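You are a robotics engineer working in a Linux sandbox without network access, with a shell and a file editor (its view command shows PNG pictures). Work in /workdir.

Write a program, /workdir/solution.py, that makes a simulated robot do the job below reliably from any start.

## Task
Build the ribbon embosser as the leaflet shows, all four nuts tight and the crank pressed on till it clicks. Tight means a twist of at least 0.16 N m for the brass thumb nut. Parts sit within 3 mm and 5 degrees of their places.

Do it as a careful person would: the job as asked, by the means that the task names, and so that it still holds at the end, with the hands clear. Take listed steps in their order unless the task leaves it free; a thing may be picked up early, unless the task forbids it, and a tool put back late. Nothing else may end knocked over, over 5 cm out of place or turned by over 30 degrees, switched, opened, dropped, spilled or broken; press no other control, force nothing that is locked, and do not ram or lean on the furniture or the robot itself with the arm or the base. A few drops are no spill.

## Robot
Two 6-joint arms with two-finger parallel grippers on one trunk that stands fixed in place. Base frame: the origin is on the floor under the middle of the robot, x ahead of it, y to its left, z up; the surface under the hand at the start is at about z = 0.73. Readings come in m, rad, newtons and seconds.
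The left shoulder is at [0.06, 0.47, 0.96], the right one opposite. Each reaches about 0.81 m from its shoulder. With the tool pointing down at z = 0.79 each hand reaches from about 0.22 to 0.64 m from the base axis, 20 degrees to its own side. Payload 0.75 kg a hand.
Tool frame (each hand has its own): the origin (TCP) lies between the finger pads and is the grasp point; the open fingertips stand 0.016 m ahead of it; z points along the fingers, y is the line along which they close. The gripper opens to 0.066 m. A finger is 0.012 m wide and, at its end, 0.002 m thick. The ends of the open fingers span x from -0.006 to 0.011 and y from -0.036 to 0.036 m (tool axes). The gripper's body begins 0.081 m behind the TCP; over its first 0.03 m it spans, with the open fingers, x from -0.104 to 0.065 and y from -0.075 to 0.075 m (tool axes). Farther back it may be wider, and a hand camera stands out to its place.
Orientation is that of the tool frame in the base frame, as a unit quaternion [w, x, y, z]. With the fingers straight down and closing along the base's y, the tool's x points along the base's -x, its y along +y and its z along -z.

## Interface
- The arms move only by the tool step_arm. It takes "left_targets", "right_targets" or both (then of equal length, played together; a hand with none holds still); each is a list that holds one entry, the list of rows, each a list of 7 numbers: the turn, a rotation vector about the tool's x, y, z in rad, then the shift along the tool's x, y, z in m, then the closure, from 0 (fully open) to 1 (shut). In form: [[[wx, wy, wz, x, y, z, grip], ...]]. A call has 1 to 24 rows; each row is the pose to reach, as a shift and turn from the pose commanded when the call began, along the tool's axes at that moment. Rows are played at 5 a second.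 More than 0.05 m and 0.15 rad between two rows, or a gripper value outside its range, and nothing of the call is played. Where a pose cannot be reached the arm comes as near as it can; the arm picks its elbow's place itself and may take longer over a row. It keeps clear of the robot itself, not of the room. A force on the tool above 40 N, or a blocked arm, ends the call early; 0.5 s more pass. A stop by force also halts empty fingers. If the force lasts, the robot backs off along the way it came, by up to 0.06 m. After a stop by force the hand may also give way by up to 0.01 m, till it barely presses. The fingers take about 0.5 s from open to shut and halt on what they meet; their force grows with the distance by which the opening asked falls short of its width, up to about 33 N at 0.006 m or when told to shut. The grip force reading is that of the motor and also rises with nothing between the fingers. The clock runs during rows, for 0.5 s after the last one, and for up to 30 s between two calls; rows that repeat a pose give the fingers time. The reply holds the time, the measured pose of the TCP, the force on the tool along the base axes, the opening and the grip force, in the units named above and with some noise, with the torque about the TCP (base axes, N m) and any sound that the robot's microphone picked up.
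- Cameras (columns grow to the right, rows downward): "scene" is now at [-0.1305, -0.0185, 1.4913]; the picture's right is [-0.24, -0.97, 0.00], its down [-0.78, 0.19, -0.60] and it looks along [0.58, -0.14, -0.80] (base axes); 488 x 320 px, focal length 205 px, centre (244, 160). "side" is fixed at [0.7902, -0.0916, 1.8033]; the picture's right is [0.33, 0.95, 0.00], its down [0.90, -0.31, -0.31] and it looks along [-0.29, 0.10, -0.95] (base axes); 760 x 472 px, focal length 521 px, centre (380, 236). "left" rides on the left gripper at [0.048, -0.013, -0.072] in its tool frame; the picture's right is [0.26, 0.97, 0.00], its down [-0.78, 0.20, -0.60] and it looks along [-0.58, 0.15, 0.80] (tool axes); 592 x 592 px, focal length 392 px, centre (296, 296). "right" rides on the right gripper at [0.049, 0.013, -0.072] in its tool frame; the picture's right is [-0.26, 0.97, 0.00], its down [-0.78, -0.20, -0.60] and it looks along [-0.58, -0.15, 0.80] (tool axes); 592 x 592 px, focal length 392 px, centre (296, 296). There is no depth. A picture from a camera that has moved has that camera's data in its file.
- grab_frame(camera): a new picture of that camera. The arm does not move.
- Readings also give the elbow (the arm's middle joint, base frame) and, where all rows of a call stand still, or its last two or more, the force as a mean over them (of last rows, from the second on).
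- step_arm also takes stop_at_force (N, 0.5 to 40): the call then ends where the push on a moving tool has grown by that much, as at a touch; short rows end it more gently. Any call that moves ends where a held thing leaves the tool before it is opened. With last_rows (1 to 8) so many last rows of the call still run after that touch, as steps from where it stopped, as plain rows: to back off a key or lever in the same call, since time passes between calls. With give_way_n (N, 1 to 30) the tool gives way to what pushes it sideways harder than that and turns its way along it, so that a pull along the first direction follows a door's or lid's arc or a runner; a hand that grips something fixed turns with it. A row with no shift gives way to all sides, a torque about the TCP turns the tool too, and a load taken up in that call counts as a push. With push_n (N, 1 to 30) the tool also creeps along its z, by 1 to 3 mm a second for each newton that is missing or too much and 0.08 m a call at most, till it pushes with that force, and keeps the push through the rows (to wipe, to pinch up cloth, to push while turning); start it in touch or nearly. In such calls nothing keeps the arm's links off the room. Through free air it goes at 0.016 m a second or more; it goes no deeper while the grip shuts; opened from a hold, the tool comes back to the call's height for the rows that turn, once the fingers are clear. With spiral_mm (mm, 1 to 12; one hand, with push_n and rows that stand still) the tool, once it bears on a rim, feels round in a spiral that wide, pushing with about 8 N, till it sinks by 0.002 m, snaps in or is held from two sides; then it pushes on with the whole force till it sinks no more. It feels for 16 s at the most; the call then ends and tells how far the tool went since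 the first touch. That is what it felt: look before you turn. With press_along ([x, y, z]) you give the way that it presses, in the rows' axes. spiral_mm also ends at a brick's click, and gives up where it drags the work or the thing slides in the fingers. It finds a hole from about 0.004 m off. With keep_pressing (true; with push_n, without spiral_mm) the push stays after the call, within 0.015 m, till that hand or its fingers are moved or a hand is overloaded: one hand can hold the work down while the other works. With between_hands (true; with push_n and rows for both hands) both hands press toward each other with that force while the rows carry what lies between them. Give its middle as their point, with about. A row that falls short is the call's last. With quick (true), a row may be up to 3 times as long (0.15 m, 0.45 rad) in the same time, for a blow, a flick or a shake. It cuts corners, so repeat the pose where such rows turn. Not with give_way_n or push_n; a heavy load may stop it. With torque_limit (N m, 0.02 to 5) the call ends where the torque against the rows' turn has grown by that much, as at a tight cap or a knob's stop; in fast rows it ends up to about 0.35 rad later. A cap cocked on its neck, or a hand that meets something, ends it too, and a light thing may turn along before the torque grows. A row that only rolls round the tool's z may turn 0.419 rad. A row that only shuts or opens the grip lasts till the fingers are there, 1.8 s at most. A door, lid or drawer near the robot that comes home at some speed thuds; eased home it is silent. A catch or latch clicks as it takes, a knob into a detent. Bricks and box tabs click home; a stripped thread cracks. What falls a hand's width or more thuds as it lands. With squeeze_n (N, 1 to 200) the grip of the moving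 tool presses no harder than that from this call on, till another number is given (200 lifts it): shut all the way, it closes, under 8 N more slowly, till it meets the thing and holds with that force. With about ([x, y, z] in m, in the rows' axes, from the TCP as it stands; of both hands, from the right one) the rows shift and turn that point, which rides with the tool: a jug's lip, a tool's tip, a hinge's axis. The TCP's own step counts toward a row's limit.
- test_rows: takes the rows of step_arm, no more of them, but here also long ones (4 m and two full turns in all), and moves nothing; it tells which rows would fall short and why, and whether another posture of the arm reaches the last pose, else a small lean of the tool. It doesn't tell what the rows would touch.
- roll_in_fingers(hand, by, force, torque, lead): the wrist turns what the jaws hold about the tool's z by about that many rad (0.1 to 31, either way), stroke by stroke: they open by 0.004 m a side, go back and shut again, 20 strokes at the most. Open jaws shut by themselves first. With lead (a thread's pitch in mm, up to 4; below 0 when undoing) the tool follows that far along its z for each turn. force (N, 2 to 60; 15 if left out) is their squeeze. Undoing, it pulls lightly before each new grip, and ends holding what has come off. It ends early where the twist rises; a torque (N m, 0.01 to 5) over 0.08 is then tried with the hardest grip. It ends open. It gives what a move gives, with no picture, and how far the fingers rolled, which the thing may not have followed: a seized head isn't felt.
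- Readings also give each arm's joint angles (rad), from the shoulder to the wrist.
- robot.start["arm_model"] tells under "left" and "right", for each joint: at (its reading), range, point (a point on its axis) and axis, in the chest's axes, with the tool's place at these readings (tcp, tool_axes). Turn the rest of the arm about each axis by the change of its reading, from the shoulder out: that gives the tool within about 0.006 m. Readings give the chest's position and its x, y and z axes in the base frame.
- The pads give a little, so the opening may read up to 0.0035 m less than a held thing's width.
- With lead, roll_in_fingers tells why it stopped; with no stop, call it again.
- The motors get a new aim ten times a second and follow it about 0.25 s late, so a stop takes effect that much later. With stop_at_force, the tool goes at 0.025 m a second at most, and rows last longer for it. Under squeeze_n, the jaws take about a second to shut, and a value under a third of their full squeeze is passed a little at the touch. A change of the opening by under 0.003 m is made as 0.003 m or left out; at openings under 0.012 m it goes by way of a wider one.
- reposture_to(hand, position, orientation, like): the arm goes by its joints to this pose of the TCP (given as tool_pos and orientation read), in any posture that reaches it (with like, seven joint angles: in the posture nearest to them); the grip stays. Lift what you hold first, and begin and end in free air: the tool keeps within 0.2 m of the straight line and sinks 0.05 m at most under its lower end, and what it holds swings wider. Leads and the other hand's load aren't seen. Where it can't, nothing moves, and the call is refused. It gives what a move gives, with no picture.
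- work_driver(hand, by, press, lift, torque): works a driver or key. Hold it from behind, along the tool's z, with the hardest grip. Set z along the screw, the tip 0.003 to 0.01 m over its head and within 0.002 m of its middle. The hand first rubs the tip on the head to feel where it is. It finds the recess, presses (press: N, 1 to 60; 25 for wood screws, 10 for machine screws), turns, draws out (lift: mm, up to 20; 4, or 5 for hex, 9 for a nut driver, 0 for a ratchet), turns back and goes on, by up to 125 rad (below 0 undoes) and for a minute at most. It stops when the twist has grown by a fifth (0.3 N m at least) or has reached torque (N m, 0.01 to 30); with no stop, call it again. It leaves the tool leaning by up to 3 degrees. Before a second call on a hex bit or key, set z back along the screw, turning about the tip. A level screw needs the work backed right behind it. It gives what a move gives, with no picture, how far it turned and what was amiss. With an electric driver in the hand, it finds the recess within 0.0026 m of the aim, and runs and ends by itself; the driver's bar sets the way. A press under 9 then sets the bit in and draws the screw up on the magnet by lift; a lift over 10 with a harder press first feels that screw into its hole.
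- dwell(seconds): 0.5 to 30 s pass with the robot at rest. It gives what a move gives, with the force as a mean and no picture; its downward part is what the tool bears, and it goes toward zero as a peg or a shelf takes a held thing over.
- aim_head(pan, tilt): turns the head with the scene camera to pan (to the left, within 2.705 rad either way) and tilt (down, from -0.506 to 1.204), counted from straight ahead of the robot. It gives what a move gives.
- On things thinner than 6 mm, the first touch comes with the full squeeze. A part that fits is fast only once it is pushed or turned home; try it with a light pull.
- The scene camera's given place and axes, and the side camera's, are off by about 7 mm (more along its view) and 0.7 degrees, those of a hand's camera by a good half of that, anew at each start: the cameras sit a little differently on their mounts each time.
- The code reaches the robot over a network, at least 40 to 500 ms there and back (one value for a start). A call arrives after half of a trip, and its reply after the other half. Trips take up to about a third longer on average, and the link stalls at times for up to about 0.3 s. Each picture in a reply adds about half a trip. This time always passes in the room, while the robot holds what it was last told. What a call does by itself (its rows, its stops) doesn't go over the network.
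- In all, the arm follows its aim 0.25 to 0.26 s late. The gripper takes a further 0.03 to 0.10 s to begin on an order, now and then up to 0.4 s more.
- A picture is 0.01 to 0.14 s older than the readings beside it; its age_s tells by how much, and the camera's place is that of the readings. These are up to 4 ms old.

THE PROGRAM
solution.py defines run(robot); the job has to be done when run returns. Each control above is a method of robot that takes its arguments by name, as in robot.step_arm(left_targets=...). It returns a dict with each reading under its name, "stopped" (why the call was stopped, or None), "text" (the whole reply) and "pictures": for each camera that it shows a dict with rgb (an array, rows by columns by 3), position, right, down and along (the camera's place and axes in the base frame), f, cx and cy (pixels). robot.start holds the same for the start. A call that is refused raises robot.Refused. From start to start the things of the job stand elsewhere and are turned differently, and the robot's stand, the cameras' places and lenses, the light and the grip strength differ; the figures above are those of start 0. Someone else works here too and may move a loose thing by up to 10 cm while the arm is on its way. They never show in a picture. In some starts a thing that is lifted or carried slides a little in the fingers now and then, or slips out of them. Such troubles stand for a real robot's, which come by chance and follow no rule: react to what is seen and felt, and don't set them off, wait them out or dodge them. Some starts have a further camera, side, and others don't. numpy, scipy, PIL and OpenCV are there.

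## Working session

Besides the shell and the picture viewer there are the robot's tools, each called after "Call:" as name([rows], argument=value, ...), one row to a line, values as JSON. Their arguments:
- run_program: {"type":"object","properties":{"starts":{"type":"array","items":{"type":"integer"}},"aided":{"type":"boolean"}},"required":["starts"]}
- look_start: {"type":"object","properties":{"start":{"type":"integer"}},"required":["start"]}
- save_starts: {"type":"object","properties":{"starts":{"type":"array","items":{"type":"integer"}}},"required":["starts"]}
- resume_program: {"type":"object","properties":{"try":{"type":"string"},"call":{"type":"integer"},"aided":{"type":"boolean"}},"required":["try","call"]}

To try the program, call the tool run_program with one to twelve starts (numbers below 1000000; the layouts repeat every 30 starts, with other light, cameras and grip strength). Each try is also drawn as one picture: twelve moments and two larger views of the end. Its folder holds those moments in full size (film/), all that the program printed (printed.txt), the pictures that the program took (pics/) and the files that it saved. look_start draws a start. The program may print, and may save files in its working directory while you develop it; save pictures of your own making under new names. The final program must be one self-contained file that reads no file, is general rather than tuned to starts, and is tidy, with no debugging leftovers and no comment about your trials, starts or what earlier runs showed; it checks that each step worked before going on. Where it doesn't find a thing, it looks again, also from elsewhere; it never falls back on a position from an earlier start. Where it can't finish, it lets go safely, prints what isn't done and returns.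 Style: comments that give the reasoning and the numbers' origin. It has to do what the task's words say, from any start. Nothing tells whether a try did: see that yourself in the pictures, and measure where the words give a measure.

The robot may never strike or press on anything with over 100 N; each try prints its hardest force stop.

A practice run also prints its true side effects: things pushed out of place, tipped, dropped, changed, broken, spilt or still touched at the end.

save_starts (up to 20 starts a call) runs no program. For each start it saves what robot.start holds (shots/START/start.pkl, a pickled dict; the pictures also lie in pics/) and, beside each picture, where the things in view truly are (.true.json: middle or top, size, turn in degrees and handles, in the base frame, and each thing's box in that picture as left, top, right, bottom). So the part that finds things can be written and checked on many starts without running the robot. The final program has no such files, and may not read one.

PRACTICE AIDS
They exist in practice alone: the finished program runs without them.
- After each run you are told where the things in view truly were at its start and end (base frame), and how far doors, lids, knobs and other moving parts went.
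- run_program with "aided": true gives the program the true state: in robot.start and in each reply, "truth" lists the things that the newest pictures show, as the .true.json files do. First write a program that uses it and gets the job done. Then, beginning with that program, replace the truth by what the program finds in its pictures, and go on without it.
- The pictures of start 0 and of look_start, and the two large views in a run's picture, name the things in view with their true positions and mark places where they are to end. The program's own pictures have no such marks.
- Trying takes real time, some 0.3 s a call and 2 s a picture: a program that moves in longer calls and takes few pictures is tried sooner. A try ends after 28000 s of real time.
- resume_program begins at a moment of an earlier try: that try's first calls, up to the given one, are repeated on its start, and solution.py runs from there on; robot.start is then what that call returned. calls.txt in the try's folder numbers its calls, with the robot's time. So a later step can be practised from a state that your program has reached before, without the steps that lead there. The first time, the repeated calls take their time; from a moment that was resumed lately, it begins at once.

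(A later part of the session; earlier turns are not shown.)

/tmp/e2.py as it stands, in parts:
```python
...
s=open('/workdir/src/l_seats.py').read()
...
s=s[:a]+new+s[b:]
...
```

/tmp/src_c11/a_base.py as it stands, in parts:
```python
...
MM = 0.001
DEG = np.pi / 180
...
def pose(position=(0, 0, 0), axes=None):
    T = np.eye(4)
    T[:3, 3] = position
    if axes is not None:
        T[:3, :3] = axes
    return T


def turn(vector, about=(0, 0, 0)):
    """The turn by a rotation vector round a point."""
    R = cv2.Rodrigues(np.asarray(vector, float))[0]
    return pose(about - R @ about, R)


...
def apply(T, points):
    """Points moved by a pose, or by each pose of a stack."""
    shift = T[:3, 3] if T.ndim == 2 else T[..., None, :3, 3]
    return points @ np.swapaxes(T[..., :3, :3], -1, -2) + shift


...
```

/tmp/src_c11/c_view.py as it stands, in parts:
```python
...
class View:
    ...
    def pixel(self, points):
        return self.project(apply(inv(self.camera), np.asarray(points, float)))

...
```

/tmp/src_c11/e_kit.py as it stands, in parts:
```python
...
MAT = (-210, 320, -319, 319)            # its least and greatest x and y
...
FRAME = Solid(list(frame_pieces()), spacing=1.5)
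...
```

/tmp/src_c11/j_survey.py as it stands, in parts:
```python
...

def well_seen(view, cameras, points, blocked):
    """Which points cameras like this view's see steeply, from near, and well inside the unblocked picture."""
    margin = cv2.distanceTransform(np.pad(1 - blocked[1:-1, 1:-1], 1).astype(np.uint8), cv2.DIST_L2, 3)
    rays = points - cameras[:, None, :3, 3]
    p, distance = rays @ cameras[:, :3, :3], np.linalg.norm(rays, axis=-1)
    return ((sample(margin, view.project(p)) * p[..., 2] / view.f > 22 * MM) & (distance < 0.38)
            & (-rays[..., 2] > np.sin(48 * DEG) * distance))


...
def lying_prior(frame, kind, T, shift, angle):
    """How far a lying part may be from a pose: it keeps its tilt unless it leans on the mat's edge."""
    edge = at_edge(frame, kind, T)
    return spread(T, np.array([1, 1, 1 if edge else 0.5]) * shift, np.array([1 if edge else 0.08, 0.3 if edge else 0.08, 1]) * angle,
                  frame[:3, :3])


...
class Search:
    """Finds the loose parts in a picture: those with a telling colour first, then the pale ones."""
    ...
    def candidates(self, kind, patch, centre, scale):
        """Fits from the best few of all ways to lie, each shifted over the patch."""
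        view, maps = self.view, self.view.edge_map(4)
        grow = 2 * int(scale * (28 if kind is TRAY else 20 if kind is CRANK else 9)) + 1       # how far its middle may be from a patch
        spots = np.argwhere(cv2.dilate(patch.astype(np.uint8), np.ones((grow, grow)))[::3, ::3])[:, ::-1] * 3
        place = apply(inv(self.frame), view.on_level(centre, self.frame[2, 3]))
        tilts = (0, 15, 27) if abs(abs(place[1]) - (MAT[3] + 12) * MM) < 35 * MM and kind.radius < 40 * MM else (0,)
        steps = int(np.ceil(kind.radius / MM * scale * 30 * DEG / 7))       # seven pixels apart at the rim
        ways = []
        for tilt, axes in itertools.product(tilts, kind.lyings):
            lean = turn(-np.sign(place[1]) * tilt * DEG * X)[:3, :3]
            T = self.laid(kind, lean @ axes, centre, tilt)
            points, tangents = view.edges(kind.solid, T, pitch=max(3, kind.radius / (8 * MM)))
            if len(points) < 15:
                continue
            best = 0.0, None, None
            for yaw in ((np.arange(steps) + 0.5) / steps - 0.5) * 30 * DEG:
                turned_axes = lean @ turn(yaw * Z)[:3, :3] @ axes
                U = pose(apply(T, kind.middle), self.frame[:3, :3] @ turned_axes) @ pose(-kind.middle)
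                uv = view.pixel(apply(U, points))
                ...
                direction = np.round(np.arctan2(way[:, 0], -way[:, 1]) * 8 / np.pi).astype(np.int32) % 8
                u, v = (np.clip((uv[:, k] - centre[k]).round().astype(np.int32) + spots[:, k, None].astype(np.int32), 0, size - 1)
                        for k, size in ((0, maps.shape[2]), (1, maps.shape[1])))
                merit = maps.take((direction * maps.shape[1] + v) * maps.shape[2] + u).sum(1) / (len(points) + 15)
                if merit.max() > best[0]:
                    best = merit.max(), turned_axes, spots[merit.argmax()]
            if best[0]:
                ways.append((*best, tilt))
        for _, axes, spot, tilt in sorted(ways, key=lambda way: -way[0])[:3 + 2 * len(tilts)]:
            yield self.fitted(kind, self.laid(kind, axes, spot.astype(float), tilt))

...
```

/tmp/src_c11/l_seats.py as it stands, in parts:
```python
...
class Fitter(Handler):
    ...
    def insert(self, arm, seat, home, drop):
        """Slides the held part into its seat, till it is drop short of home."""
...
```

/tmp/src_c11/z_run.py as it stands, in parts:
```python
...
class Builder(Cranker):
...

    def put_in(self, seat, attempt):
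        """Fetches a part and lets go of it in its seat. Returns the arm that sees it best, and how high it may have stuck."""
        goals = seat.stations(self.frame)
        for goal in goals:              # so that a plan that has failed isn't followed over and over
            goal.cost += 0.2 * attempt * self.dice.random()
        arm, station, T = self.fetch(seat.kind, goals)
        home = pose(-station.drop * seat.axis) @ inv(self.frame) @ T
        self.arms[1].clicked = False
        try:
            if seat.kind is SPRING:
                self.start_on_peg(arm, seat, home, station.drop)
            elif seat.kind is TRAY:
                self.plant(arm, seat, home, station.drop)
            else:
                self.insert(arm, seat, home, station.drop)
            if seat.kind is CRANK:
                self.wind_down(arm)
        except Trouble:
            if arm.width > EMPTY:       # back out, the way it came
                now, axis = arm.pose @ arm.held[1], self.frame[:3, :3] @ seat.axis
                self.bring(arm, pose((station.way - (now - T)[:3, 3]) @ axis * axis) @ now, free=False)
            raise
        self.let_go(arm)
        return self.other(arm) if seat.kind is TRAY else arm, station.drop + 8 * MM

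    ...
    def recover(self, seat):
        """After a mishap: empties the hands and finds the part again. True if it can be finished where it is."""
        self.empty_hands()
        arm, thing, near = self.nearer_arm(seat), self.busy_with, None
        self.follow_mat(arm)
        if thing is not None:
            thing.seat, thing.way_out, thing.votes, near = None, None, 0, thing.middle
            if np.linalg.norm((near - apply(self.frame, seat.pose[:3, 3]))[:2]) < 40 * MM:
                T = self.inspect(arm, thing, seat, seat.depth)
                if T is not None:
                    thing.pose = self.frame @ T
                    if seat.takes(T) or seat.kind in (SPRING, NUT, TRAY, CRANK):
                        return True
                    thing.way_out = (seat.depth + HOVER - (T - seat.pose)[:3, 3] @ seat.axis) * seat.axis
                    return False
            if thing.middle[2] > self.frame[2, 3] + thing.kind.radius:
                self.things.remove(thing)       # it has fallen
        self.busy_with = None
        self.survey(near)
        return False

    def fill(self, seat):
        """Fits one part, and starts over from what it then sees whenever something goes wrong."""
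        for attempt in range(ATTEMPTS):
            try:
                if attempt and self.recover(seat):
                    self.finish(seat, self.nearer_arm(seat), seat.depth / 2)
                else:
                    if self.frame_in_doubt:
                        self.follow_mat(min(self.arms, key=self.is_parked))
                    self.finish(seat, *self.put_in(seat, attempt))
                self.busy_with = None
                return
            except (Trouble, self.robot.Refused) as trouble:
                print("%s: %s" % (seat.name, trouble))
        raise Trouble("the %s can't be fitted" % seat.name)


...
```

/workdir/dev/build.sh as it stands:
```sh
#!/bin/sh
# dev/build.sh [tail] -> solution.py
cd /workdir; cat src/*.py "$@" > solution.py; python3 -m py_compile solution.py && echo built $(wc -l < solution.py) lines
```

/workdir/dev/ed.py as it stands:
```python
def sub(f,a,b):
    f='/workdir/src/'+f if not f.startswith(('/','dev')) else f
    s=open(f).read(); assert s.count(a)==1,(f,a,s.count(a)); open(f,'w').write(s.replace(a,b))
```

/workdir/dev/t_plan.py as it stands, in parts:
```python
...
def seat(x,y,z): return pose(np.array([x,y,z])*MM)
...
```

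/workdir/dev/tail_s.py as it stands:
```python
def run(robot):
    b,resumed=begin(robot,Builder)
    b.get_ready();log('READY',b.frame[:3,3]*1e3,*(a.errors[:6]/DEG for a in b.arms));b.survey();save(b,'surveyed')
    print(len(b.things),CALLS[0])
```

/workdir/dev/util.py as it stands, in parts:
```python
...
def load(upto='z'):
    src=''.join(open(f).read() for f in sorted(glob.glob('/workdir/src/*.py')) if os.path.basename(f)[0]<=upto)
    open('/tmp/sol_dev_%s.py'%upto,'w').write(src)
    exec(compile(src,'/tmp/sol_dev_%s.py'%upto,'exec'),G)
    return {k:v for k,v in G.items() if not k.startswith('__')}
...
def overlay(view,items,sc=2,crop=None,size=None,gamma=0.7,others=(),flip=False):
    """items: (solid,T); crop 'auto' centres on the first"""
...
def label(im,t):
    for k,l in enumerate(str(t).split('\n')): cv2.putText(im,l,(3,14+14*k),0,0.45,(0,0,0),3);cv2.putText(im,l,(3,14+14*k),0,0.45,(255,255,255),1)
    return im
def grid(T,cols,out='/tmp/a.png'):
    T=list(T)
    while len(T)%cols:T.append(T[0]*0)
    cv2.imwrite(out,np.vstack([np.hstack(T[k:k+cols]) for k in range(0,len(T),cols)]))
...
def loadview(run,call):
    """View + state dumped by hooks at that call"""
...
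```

```bash
cd /workdir && dev/build.sh dev/hooks.py dev/tail_b.py dev/tail_s.py; cat dev/util.py; cat dev/t_det.py | head -50
```

```text
built 2546 lines
import glob,pickle,sys,os,json,time
G={}
def load(upto='z'):
    src=''.join(open(f).read() for f in sorted(glob.glob('/workdir/src/*.py')) if os.path.basename(f)[0]<=upto)
    open('/tmp/sol_dev_%s.py'%upto,'w').write(src)
    exec(compile(src,'/tmp/sol_dev_%s.py'%upto,'exec'),G)
    return {k:v for k,v in G.items() if not k.startswith('__')}
import numpy as np, cv2
np.set_printoptions(precision=2,suppress=True,linewidth=170)
def overlay(view,items,sc=2,crop=None,size=None,gamma=0.7,others=(),flip=False):
    """items: (solid,T); crop 'auto' centres on the first"""
    im=(255*(view.rgb[...,::-1]/255.)**gamma).astype(np.uint8)
    x0=y0=0
    if crop is not None:
        if isinstance(crop,str):
            uv=view.pixel(G['apply'](items[0][1],items[0][0].corners));c=(uv.min(0)+uv.max(0))/2;h=int(min(300,max(uv.max(0)-uv.min(0))*0.65+6))
            c=np.clip(c,0,591);crop=(int(c[0])-h,int(c[1])-h,int(c[0])+h,int(c[1])+h)
        x0,y0,x1,y1=crop
        im=cv2.copyMakeBorder(im,400,400,400,400,cv2.BORDER_CONSTANT)[y0+400:y1+400,x0+400:x1+400]
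    if size: sc=size/im.shape[0]
    im=cv2.resize(im,(size,size) if size else None,fx=sc,fy=sc,interpolation=cv2.INTER_CUBIC)
    cols=[(0,255,255),(255,0,255),(0,255,0),(255,255,0),(0,0,255)]
    for k,(s,T) in enumerate(items):
        p,_=view.edges(s,T,others,pitch=max(1.5,6/sc))
        if len(p):
            for u in view.pixel(G['apply'](T,p)):
                cv2.circle(im,(int(((u[0]-x0+.5)*sc-.5)*8),int(((u[1]-y0+.5)*sc-.5)*8)),6,cols[k%5],-1,cv2.LINE_AA,3)
    return np.ascontiguousarray(im[::-1,::-1]) if flip else im
def label(im,t):
    for k,l in enumerate(str(t).split('\n')): cv2.putText(im,l,(3,14+14*k),0,0.45,(0,0,0),3);cv2.putText(im,l,(3,14+14*k),0,0.45,(255,255,255),1)
    return im
def grid(T,cols,out='/tmp/a.png'):
    T=list(T)
    while len(T)%cols:T.append(T[0]*0)
    cv2.imwrite(out,np.vstack([np.hstack(T[k:k+cols]) for k in range(0,len(T),cols)]))
def shots(run): return pickle.load(open(glob.glob('/workdir/runs/%s*/shots.pkl'%run)[0],'rb'))
def loadview(run,call):
    """View + state dumped by hooks at that call"""
    import glob
    from PIL import Image
    d=glob.glob('/workdir/runs/%s*'%run)[0] if not run.startswith('/') else run
    v=pickle.load(open('%s/view%04d.pkl'%(d,call),'rb'))
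    if 'pic' in v: pic=dict(v['pic'],rgb=cv2.imdecode(v['pic']['rgb'],1))
    else:
        best=None
        for f in glob.glob('%s/pics/*_%s.json'%(d,v['side'])):
            if 'true' in f: continue
            k=int(os.path.basename(f).split('_')[0])
            if True:
                j=json.load(open(f));e=np.linalg.norm(np.array(j['position'])-v['given'][:3,3])+1e-6*abs(k-call)
                if best is None or e<best[0]: best=e,f,j
        pic=dict(best[2],rgb=np.array(Image.open(best[1][:-4]+'png').convert('RGB')))
    view=G['View'](pic);view.camera=v['camera'];view.q=v['q'];view.hand=(G['fingers'](v['width']),v['tool'])
    view.free=1.0-cv2.dilate(view.cover(*view.hand),np.ones((7,7))).astype(np.float32)
    st=v['state'];view.d=v;view.frame=st['frame']
    view.things=[dict(t,kind=G[t['kind']]) for t in st['things']]
    a=st['arms'][v['side']=='right'];view.arm=a
    view.held=None if not a['held'] else (view.things[a['held'][0]]['kind'],v['tool']@a['held'][1])
    return view
def built(view):
    return G['Solid'].joined([(G['FRAME'],np.eye(4))]+[(t['kind'].solid,t['seat']) for t in view.things if t['seat'] is not None])
from util import *
globals().update(load('j'))
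K={'white lower bearing':WHITE,'black middle bearing':BLACK,'blue upper bearing':BLUE,'red buffer spring':SPRING,'bridge bar':BAR,'feed table':TRAY,'black plain roller':PLAIN,'brass pattern roller':BRASS,'brass thumb nut':NUT,'embosser crank':CRANK}
def views(run):
    return [(int(l.split()[0]),loadview(run,int(l.split()[0]))) for l in open('%s/log.txt'%run) if 'SURVEY' in l]
def centre(kind,T):
    c=kind.solid.corners;return apply(T,(c.min(0)+c.max(0))/2)
def true_frame(n):
    tr=json.load(open('/workdir/shots/%d/pics/000_scene.true.json'%(n%30)));tr=tr['things'] if isinstance(tr,dict) else tr
    c=[t for t in tr if t['name']=='black plain roller'][0]['centre'];return pose([c[0]+.006,c[1]-.212,.7396])
def compare(kind,T,truth):
    c=centre(kind,T);same=[t for t in truth if K.get(t['name']) is kind]
    if not same: return None,None
    t=min(same,key=lambda t:np.linalg.norm(t['centre']-c));e=(c-t['centre'])*1e3
    if np.linalg.norm(e)>15: return None,None
    tilt=np.arccos(abs(T[2,2]) if kind in(BLACK,BAR,NUT,SPRING) else T[2,2])/DEG
    dy=0 if kind in(NUT,SPRING,PLAIN,BRASS,CRANK) or t['tilt']>40 else (np.arctan2(T[1,0],T[0,0])/DEG-t['yaw'])%180-90
    return t,np.r_[e,0 if kind in(PLAIN,BRASS,CRANK) else tilt-min(t['tilt'],180-t['tilt']),dy]
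def alltruth(V):
    out=[]
    for c,v in V:
        for t in v.d['truth']:
            if not any(o['name']==t['name'] and np.linalg.norm(np.subtract(o['centre'],t['centre']))<.005 for o in out): out.append(t)
    return out
if __name__=='__main__':
  print([(k.name[:7],len(k.rests),len(k.lyings),round(k.least_area)) for k in K.values()])
  for n in sys.argv[1:]:
    run='/workdir/runs/023_start'+n;V=views(run);truth=alltruth(V);tiles=[];out=[]
    for c,v in V:
        t0=time.time();s=Search(v,v.frame,[(FRAME,v.frame)]);v.edge_maps={}
        for f in s.found:
            t,e=compare(f.kind,true_frame(int(n))@inv(v.frame)@f.pose,truth)
            out.append((n,c,f.kind.name,f.score,f.colour,f.sight,f.count,f.merit,None if t is None else truth.index(t),e,f.pose))
        tiles.append(label(overlay(v,[(f.kind.solid,f.pose) for f in s.found],size=500,gamma=0.8),'%d %.1fs'%(c,time.time()-t0)))
    pickle.dump((out,truth),open('/tmp/det%s.pkl'%n,'wb'));grid(tiles[:4]+tiles[-7:-2],3,'/tmp/det%s.png'%n)
    print(n,len(truth),'missed',[t['name'] for k,t in enumerate(truth) if k not in [o[8] for o in out]])
    for o in out:
        if (o[8] is None and o[2] not in('thumb nut','crank')) or (o[8] is not None and np.abs(o[9]).max()>5): print('  ',o[1],o[2],np.array(o[3:8]),o[8],o[9])
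```

Call:
run_program(starts=[361,53,40], aided=true)

```text
start 361: the program ran to its end; ended at 513 s after 131 calls; force stops 0; side effects: none; picture: runs/043_start361/film.png
truly, at the start (base frame, m): white lower bearing middle [0.576, 0.233, 0.741], turned 36.0 degrees; black middle bearing middle [0.403, -0.152, 0.756], turned -153.0 degrees; blue upper bearing middle [0.446, -0.093, 0.752], turned 115.0 degrees; red buffer spring middle [0.452, -0.003, 0.749], turned -173.0 degrees; bridge bar middle [0.394, -0.353, 0.744], turned 142.0 degrees; feed table middle [0.652, -0.292, 0.764], turned -178.0 degrees; white lower bearing middle [0.358, 0.003, 0.746], turned 84.0 degrees; black middle bearing middle [0.357, 0.133, 0.756], turned 11.0 degrees; blue upper bearing middle [0.35, 0.064, 0.752], turned 0.0 degrees; red buffer spring middle [0.488, -0.311, 0.749], turned 34.0 degrees; bridge bar middle [0.35, -0.174, 0.744], turned 4.0 degrees; feed table middle [0.65, -0.474, 0.755], turned -155.0 degrees; black plain roller middle [0.551, 0.112, 0.756], turned 0.0 degrees; brass pattern roller middle [0.636, 0.101, 0.756], turned 0.0 degrees; brass thumb nut middle [0.565, -0.404, 0.745], turned -22.0 degrees; brass thumb nut middle [0.583, -0.22, 0.745], turned 174.0 degrees
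truly, at the end (base frame, m): white lower bearing middle [0.576, 0.233, 0.741], turned 36.0 degrees; black middle bearing middle [0.403, -0.152, 0.756], turned -153.0 degrees; blue upper bearing middle [0.446, -0.093, 0.752], turned 115.0 degrees; bridge bar middle [0.394, -0.353, 0.744], turned 142.0 degrees; feed table middle [0.652, -0.292, 0.764], turned -178.0 degrees; white lower bearing middle [0.358, 0.003, 0.746], turned 84.0 degrees; black middle bearing middle [0.357, 0.133, 0.756], turned 11.0 degrees; blue upper bearing middle [0.35, 0.064, 0.752], turned 0.0 degrees; bridge bar middle [0.35, -0.174, 0.744], turned 4.0 degrees; feed table middle [0.65, -0.474, 0.755], turned -155.0 degrees; black plain roller middle [0.551, 0.112, 0.756], turned 0.0 degrees; brass pattern roller middle [0.636, 0.101, 0.756], turned 0.0 degrees; brass thumb nut middle [0.565, -0.404, 0.745], turned -22.0 degrees; brass thumb nut middle [0.583, -0.22, 0.745], turned 174.0 degrees; brass thumb nut middle [0.378, -0.239, 0.745], turned 175.0 degrees; brass thumb nut middle [0.494, -0.259, 0.745], turned -143.0 degrees
18 131

start 53: the program ran to its end; ended at 215 s after 78 calls; force stops 0; side effects: none; picture: runs/043_start53/film.png
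truly, at the start (base frame, m): white lower bearing middle [0.349, 0.318, 0.746], turned -83.0 degrees; black middle bearing middle [0.45, 0.039, 0.756], turned 64.0 degrees; blue upper bearing middle [0.433, -0.074, 0.752], turned -142.0 degrees; red buffer spring middle [0.48, 0.215, 0.749], turned -119.0 degrees; bridge bar middle [0.362, -0.206, 0.744], turned -172.0 degrees; feed table middle [0.647, -0.155, 0.764], turned -90.0 degrees; white lower bearing middle [0.478, 0.325, 0.744], turned 117.0 degrees; black middle bearing middle [0.414, 0.191, 0.756], turned -7.0 degrees; blue upper bearing middle [0.351, 0.212, 0.752], turned -167.0 degrees; red buffer spring middle [0.349, -0.056, 0.749], turned -42.0 degrees; bridge bar middle [0.453, -0.296, 0.744], turned 64.0 degrees; feed table middle [0.724, -0.269, 0.764], turned -177.0 degrees; black plain roller middle [0.551, 0.212, 0.756], turned 0.0 degrees; brass pattern roller middle [0.636, 0.201, 0.756], turned 0.0 degrees; brass thumb nut middle [0.522, -0.145, 0.745], turned 81.0 degrees; brass thumb nut middle [0.559, -0.309, 0.745], turned 157.0 degrees
truly, at the end (base frame, m): white lower bearing middle [0.349, 0.318, 0.746], turned -83.0 degrees; black middle bearing middle [0.45, 0.039, 0.756], turned 64.0 degrees; blue upper bearing middle [0.433, -0.074, 0.752], turned -142.0 degrees; red buffer spring middle [0.48, 0.215, 0.749], turned -119.0 degrees; bridge bar middle [0.362, -0.206, 0.744], turned -172.0 degrees; feed table middle [0.647, -0.155, 0.764], turned -90.0 degrees; white lower bearing middle [0.478, 0.325, 0.744], turned 117.0 degrees; black middle bearing middle [0.414, 0.191, 0.756], turned -7.0 degrees; blue upper bearing middle [0.351, 0.212, 0.752], turned -167.0 degrees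; red buffer spring middle [0.349, -0.056, 0.749], turned -42.0 degrees; bridge bar middle [0.453, -0.296, 0.744], turned 64.0 degrees; feed table middle [0.724, -0.269, 0.764], turned -177.0 degrees; black plain roller middle [0.551, 0.212, 0.756], turned 0.0 degrees; brass pattern roller middle [0.636, 0.201, 0.756], turned 0.0 degrees; brass thumb nut middle [0.522, -0.145, 0.745], turned 81.0 degrees; brass thumb nut middle [0.559, -0.309, 0.745], turned 157.0 degrees
19 78

start 40: the program ran to its end; ended at 218 s after 75 calls; force stops 0; side effects: none; picture: runs/043_start40/film.png
truly, at the start (base frame, m): white lower bearing middle [0.546, 0.278, 0.743], turned 138.0 degrees; black middle bearing middle [0.361, 0.08, 0.756], turned -122.0 degrees; blue upper bearing middle [0.397, 0.03, 0.752], turned -74.0 degrees; red buffer spring middle [0.359, 0.284, 0.74], turned 38.0 degrees; bridge bar middle [0.437, -0.335, 0.744], turned 12.0 degrees; feed table middle [0.641, -0.44, 0.755], turned 31.0 degrees; white lower bearing middle [0.357, 0.187, 0.746], turned -27.0 degrees; black middle bearing middle [0.424, 0.138, 0.756], turned -169.0 degrees; blue upper bearing middle [0.451, 0.03, 0.752], turned 113.0 degrees; red buffer spring middle [0.349, 0.036, 0.749], turned 0.0 degrees; bridge bar middle [0.375, -0.095, 0.744], turned -146.0 degrees; feed table middle [0.732, -0.313, 0.764], turned -20.0 degrees; black plain roller middle [0.551, 0.162, 0.756], turned 0.0 degrees; brass pattern roller middle [0.636, 0.151, 0.756], turned 0.0 degrees; brass thumb nut middle [0.372, -0.335, 0.745], turned 81.0 degrees; brass thumb nut middle [0.527, -0.342, 0.745], turned 49.0 degrees
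truly, at the end (base frame, m): white lower bearing middle [0.546, 0.278, 0.743], turned 138.0 degrees; black middle bearing middle [0.361, 0.08, 0.756], turned -122.0 degrees; blue upper bearing middle [0.397, 0.03, 0.752], turned -74.0 degrees; red buffer spring middle [0.359, 0.284, 0.74], turned 38.0 degrees; bridge bar middle [0.437, -0.335, 0.744], turned 12.0 degrees; feed table middle [0.641, -0.44, 0.755], turned 31.0 degrees; white lower bearing middle [0.357, 0.187, 0.746], turned -27.0 degrees; black middle bearing middle [0.424, 0.138, 0.756], turned -169.0 degrees; blue upper bearing middle [0.451, 0.03, 0.752], turned 113.0 degrees; red buffer spring middle [0.349, 0.036, 0.749], turned 0.0 degrees; bridge bar middle [0.375, -0.095, 0.744], turned -146.0 degrees; feed table middle [0.732, -0.313, 0.764], turned -20.0 degrees; black plain roller middle [0.551, 0.162, 0.756], turned 0.0 degrees; brass pattern roller middle [0.636, 0.151, 0.756], turned 0.0 degrees; brass thumb nut middle [0.372, -0.335, 0.745], turned 81.0 degrees; brass thumb nut middle [0.527, -0.342, 0.745], turned 49.0 degrees
19 75
```

```bash
cd /workdir && export OMP_NUM_THREADS=1 && cat > dev/t_edge.py <<'E'
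import sys;sys.path.insert(0,'/workdir/dev')
from util import *
globals().update(load('j'))
run=glob.glob('/workdir/runs/%s*'%sys.argv[1])[0];P=np.array(eval(sys.argv[2]));tiles=[]
for f in sorted(glob.glob(run+'/view*.pkl')):
    c=int(f[-8:-4])
    if c<50: continue
    v=loadview(run,c);uv=v.pixel(P)
    if not((uv>30).all() and (uv<560).all() and v.free[int(uv[1]),int(uv[0])] and np.linalg.norm(v.camera[:3,3]-P)<.4): continue
    seen=[]
    old=Search.fitted
    def fitted(s,kind,T):
        f=old(s,kind,T)
        if np.linalg.norm(apply(f.pose,kind.middle)-P)<.03: seen.append(f)
        return f
    Search.fitted=fitted
    t0=time.time();s=Search(v,v.frame,[(FRAME,v.frame)],[]);Search.fitted=old
    seen.sort(key=lambda f:-f.merit)
    print(c,'%.1fs'%(time.time()-t0),len(seen),[(f.kind.name[:5],round(f.score,2),round(f.weakest,2),f.count,round(f.merit,2),round(np.arccos(f.pose[2,2])/DEG)) for f in seen[:3]],[(f.kind.name[:5]) for f in s.found])
    u=uv.astype(int)
    tiles.append(label(overlay(v,[(f.kind.solid,f.pose) for f in seen[:1]],crop=(u[0]-50,u[1]-50,u[0]+50,u[1]+50),size=300),c))
grid(tiles[:12],4)
E
python3 dev/t_edge.py 043_start361 "[0.576,0.233,0.741]"
```

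```text
59 6.7s 15 [('white', np.float64(0.43), np.float64(0.36), 102, np.float64(0.33), 0), ('white', np.float64(0.39), np.float64(0.35), 117, np.float64(0.12), 10), ('white', np.float64(0.31), np.float64(0.2), 92, np.float64(-0.99), 178)] ['red s', 'blue ', 'brass', 'black', 'black', 'white', 'white']
61 6.1s 26 [('white', np.float64(0.36), np.float64(0.2), 157, np.float64(-1.13), 4), ('white', np.float64(0.33), np.float64(0.2), 132, np.float64(-1.47), 93), ('white', np.float64(0.34), np.float64(0.19), 161, np.float64(-1.53), 23)] ['brass']
65 4.8s 19 [('white', np.float64(0.3), np.float64(0.28), 122, np.float64(-0.91), 100), ('white', np.float64(0.33), np.float64(0.23), 135, np.float64(-0.93), 5), ('white', np.float64(0.33), np.float64(0.23), 118, np.float64(-1.02), 154)] ['red s', 'blue ', 'brass', 'black']
71 6.5s 19 [('white', np.float64(0.39), np.float64(0.33), 119, np.float64(-0.02), 12), ('white', np.float64(0.38), np.float64(0.32), 100, np.float64(-0.09), 89), ('white', np.float64(0.36), np.float64(0.29), 116, np.float64(-0.41), 5)] ['red s', 'blue ', 'brass', 'black', 'black', 'white']
73 4.6s 18 [('white', np.float64(0.46), np.float64(0.19), 129, np.float64(-0.34), 101), ('white', np.float64(0.33), np.float64(0.25), 124, np.float64(-0.9), 156), ('white', np.float64(0.33), np.float64(0.2), 142, np.float64(-1.14), 2)] ['brass', 'black']
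79 3.3s 22 [('white', np.float64(0.33), np.float64(0.21), 136, np.float64(-1.12), 20), ('white', np.float64(0.26), np.float64(0.18), 132, np.float64(-1.64), 34), ('white', np.float64(0.22), np.float64(0.17), 115, np.float64(-1.78), 152)] ['red s', 'brass', 'black']
119 5.4s 16 [('white', np.float64(0.43), np.float64(0.38), 98, np.float64(0.16), 85), ('white', np.float64(0.37), np.float64(0.3), 118, np.float64(-0.27), 10), ('white', np.float64(0.3), np.float64(0.27), 104, np.float64(-0.78), 168)] ['red s', 'blue ', 'brass', 'black']
121 7.9s 17 [('white', np.float64(0.42), np.float64(0.35), 121, np.float64(0.27), 3), ('white', np.float64(0.4), np.float64(0.37), 100, np.float64(0.24), 91), ('white', np.float64(0.37), np.float64(0.34), 104, np.float64(-0.06), 178)] ['red s', 'blue ', 'brass', 'black', 'white']
123 4.9s 25 [('white', np.float64(0.4), np.float64(0.39), 110, np.float64(0.35), 162), ('white', np.float64(0.35), np.float64(0.3), 126, np.float64(-0.47), 101), ('white', np.float64(0.34), np.float64(0.25), 143, np.float64(-0.93), 23)] ['brass', 'black', 'white']
```

View /tmp/a.png

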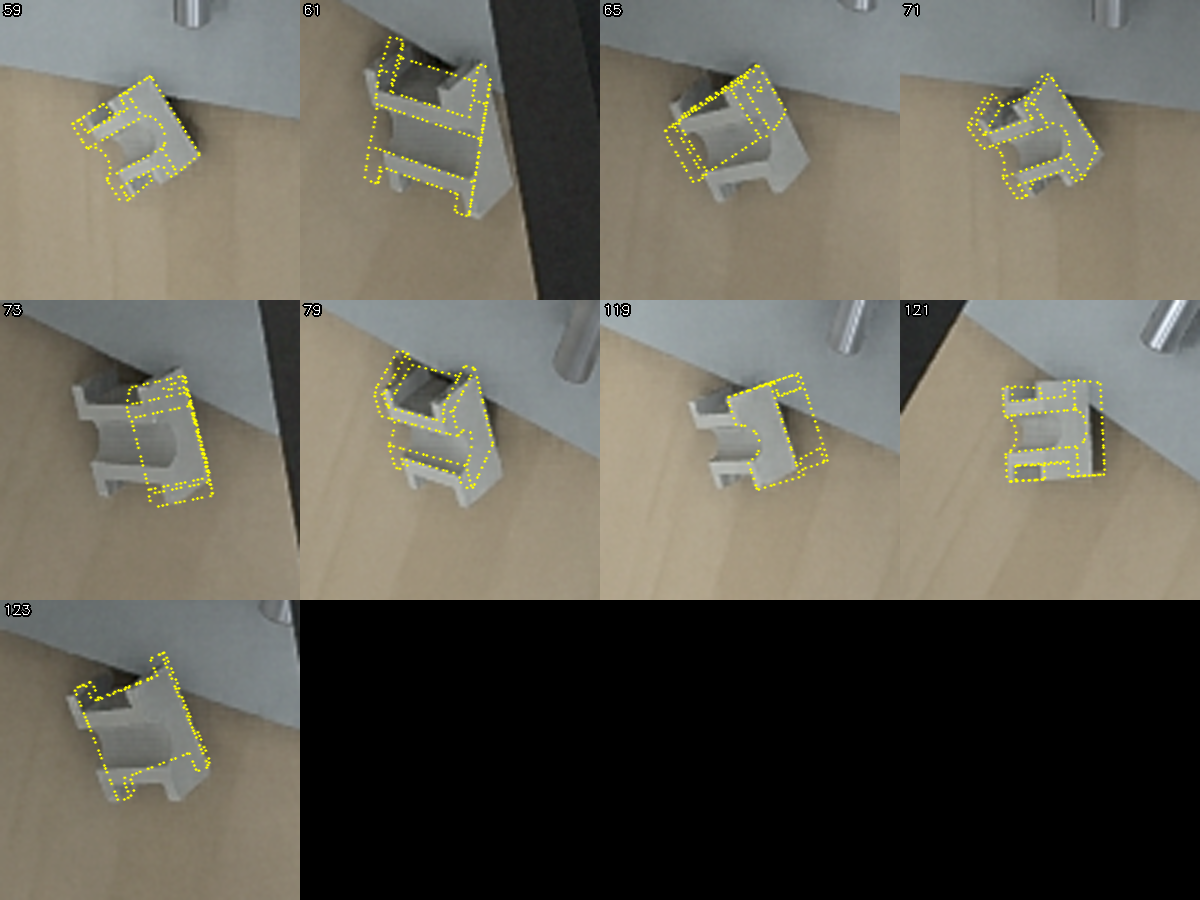

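```bash
cd /workdir && export OMP_NUM_THREADS=1 && python3 - <<'E'
import sys;sys.path.insert(0,'dev')
from ed import sub
sub('j_survey.py','''        tilts = (0, 15, 27) if abs(abs(place[1]) - (MAT[3] + 12) * MM) < 35 * MM and kind.radius < 40 * MM else (0,)
''','''        leans = LEANS if abs(abs(place[1]) - (MAT[3] + 12) * MM) < 35 * MM and kind.radius < 40 * MM else LEANS[:1]
''')
sub('j_survey.py','''        for tilt, axes in itertools.product(tilts, kind.lyings):
            lean = turn(-np.sign(place[1]) * tilt * DEG * X)[:3, :3]
''','''        for (tilt, slant), axes in itertools.product(leans, kind.lyings):
            lean = turn(-np.sign(place[1]) * tilt * DEG * apply(turn(slant * DEG * Z), X))[:3, :3]
''')
sub('j_survey.py','[:3 + 2 * len(tilts)]','[:3 + 2 * len(leans)]')
sub('j_survey.py','0.3 if edge else 0.08','0.7 if edge else 0.08')
sub('j_survey.py','''

def well_seen(''','''
# A part that lies half on the 9 mm mat tips by up to 30 degrees, round the mat's edge or round an edge of
# its own that runs at a slant to it: (tilt, slant) in degrees.
LEANS = ((0, 0), (15, 0), (27, 0), (25, -40), (25, 40))


def well_seen(''')
E
sed -i 's/round(f.score,2),round(f.weakest,2),f.count,round(f.merit,2)/"%.2f %.2f %d %.2f"%(f.score,f.weakest,f.count,f.merit)/' dev/t_edge.py
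python3 dev/t_edge.py 043_start361 "[0.576,0.233,0.741]"; grep -h SURVEY runs/043_start*/log.txt | cut -c1-900
```

```text
59 6.4s 22 [('white', '0.68 0.66 111 3.26', 26), ('white', '0.56 0.43 97 1.33', 154), ('white', '0.51 0.45 111 1.26', 21)] ['red s', 'blue ', 'brass', 'black', 'black', 'white', 'white']
61 6.1s 36 [('white', '0.62 0.50 155 2.48', 27), ('white', '0.46 0.40 139 0.82', 153), ('bridg', '0.34 0.27 98 -0.81', 68)] ['brass', 'white']
65 4.8s 28 [('white', '0.53 0.45 138 1.47', 26), ('white', '0.32 0.27 123 -0.72', 153), ('white', '0.31 0.26 122 -0.90', 101)] ['red s', 'blue ', 'brass', 'black', 'white']
71 6.4s 25 [('white', '0.65 0.60 115 2.82', 26), ('white', '0.49 0.47 104 1.18', 153), ('white', '0.39 0.37 101 0.22', 90)] ['red s', 'blue ', 'brass', 'black', 'black', 'white', 'white']
73 4.4s 26 [('white', '0.70 0.61 144 3.57', 26), ('white', '0.54 0.45 146 1.65', 22), ('white', '0.33 0.30 123 -0.46', 137)] ['brass', 'black', 'white']
79 4.8s 28 [('white', '0.57 0.43 139 1.64', 27), ('white', '0.42 0.36 126 0.31', 154), ('white', '0.37 0.22 135 -0.75', 19)] ['red s', 'brass', 'black', 'white']
119 6.0s 25 [('white', '0.61 0.55 113 2.37', 27), ('white', '0.44 0.39 104 0.60', 155), ('white', '0.36 0.32 102 -0.19', 168)] ['red s', 'blue ', 'brass', 'black', 'white']
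121 7.9s 25 [('white', '0.69 0.62 93 2.83', 26), ('white', '0.54 0.46 81 1.30', 153), ('white', '0.42 0.37 122 0.38', 5)] ['red s', 'blue ', 'brass', 'black', 'white', 'white']
123 5.0s 36 [('white', '0.66 0.59 142 3.20', 27), ('white', '0.51 0.47 127 1.51', 155), ('white', '0.43 0.37 109 0.42', 162)] ['brass', 'black', 'white']
131 SURVEY 18 [('crank', 3, -219, 9, 50), ('thumb n', -62, -159, 4, 59), ('thumb n', 28, -120, 5, 72), ('thumb n', 10, -305, 5, 42), ('feed ta', 96, -192, 29, 76), ('feed ta', 95, -374, 19, 39), ('red spr', -68, -211, 8, 47), ('thumb n', -178, -139, 4, 54), ('bridge ', -162, -253, 3, 48), ('blue up', -111, 7, 7, 54), ('black m', -153, -52, 16, 75), ('bridge ', -206, -74, 4, 48), ('red spr', -105, 97, 8, 61), ('blue up', -207, 165, 8, 40), ('brass p', 79, 210, 15, 49), ('black p', -6, 212, 15, 84), ('black m', -200, 233, 15, 44), ('white l', -199, 103, 5, 43)]
75 SURVEY 19 [('crank', 2, -219, 10, 16), ('thumb n', 17, -153, 5, 20), ('thumb n', -29, -293, 5, 14), ('feed ta', 176, -263, 27, 20), ('thumb n', -184, -287, 4, 7), ('bridge ', -182, -46, 2, 15), ('bridge ', -120, -285, 5, 9), ('feed ta', 84, -391, 18, 16), ('thumb n', -51, 130, 5, 23), ('black p', -6, 212, 15, 33), ('black m', -133, 188, 15, 15), ('white l', -11, 327, 3, 24), ('brass p', 79, 210, 15, 14), ('red spr', -208, 85, 8, 3), ('red spr', -198, 334, -1, 9), ('blue up', -160, 79, 6, 2), ('blue up', -106, 80, 7, 7), ('black m', -196, 130, 15, 9), ('white l', -200, 237, 5, 12)]
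78 SURVEY 19 [('blue up', -125, -74, 7, 17), ('crank', 1, -218, 10, 20), ('thumb n', -35, -145, 4, 17), ('thumb n', 2, -310, 4, 17), ('feed ta', 90, -156, 27, 14), ('feed ta', 167, -270, 27, 15), ('red spr', -209, -56, 9, 12), ('thumb n', -169, -85, 5, 12), ('bridge ', -105, -297, 3, 13), ('bridge ', -197, -206, 4, 5), ('thumb n', -207, 17, 5, 15), ('black m', -107, 39, 16, 21), ('red spr', -77, 216, 8, 12), ('blue up', -207, 214, 6, 15), ('brass p', 79, 211, 13, 13), ('black p', -5, 212, 14, 26), ('black m', -143, 192, 15, 12), ('white l', -80, 326, 3, 18), ('white l', -209, 319, 5, 12)]
```

View /tmp/a.png

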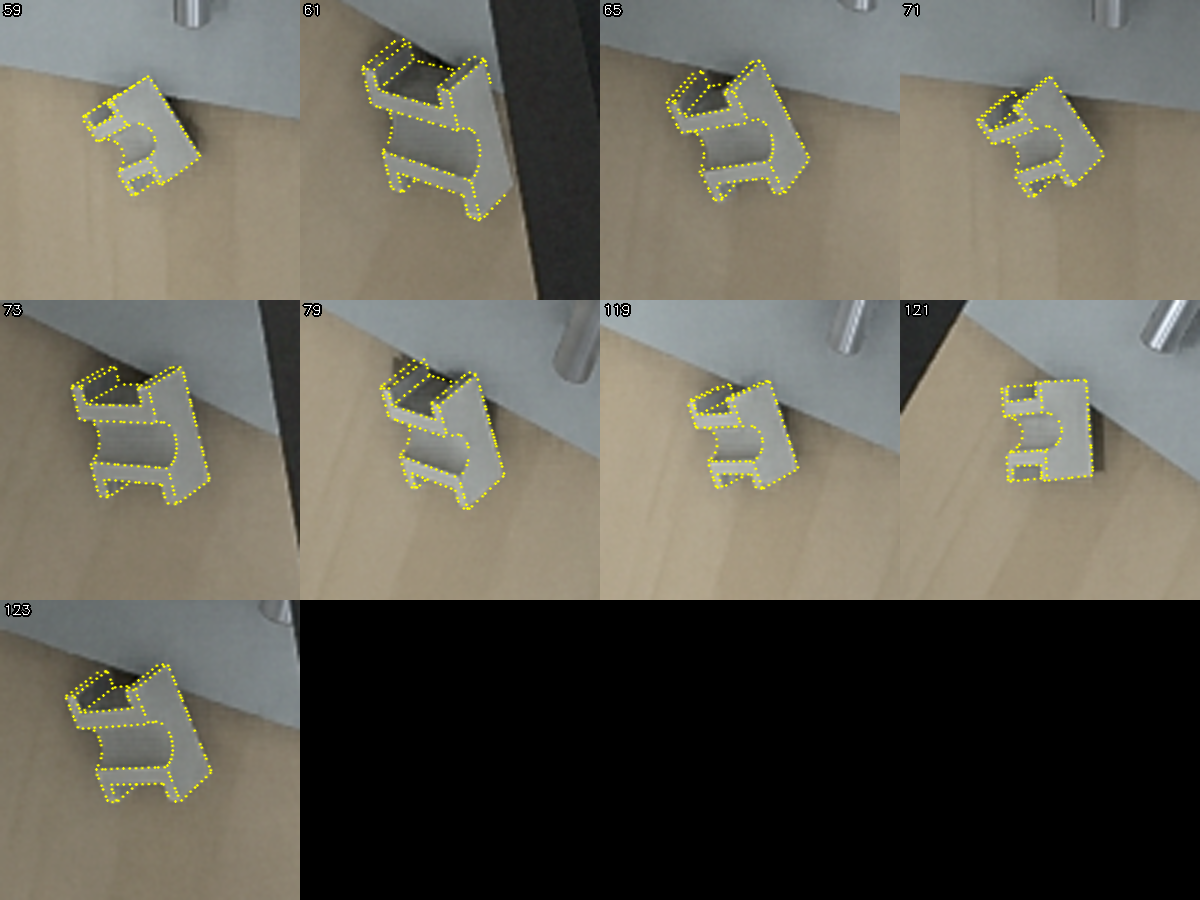

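```bash
cd /workdir && export OMP_NUM_THREADS=1 && python3 - <<'E'
import sys;sys.path.insert(0,'dev')
from ed import sub
sub('z_run.py','''    def put_in(self''','''    def report(self, seat, news):
        print("%4.0f s, %s: %s" % (max(arm.reply["clock"] for arm in self.arms), seat.name, news))

    def put_in(self''')
sub('z_run.py','''                self.busy_with = None
                return
''','''                self.busy_with = None
                self.report(seat, "done")
                return
''')
sub('z_run.py','''print("%s: %s" % (seat.name, trouble))''','''self.report(seat, trouble)''')
E
grep -n "self.reply" src/f_arm.py; python3 dev/smoke.py | tail -3; dev/build.sh; cp -r src /tmp/src_c12
```

```text
101:        self.reply = reply
130:            if self.reply["stopped"] or "out of reach" in self.reply["text"]:
133:                raise Stopped("the %s arm: %s" % (self.side, self.reply["stopped"] or "out of reach"))
smoke ok reposture_to
built 2441 lines
```

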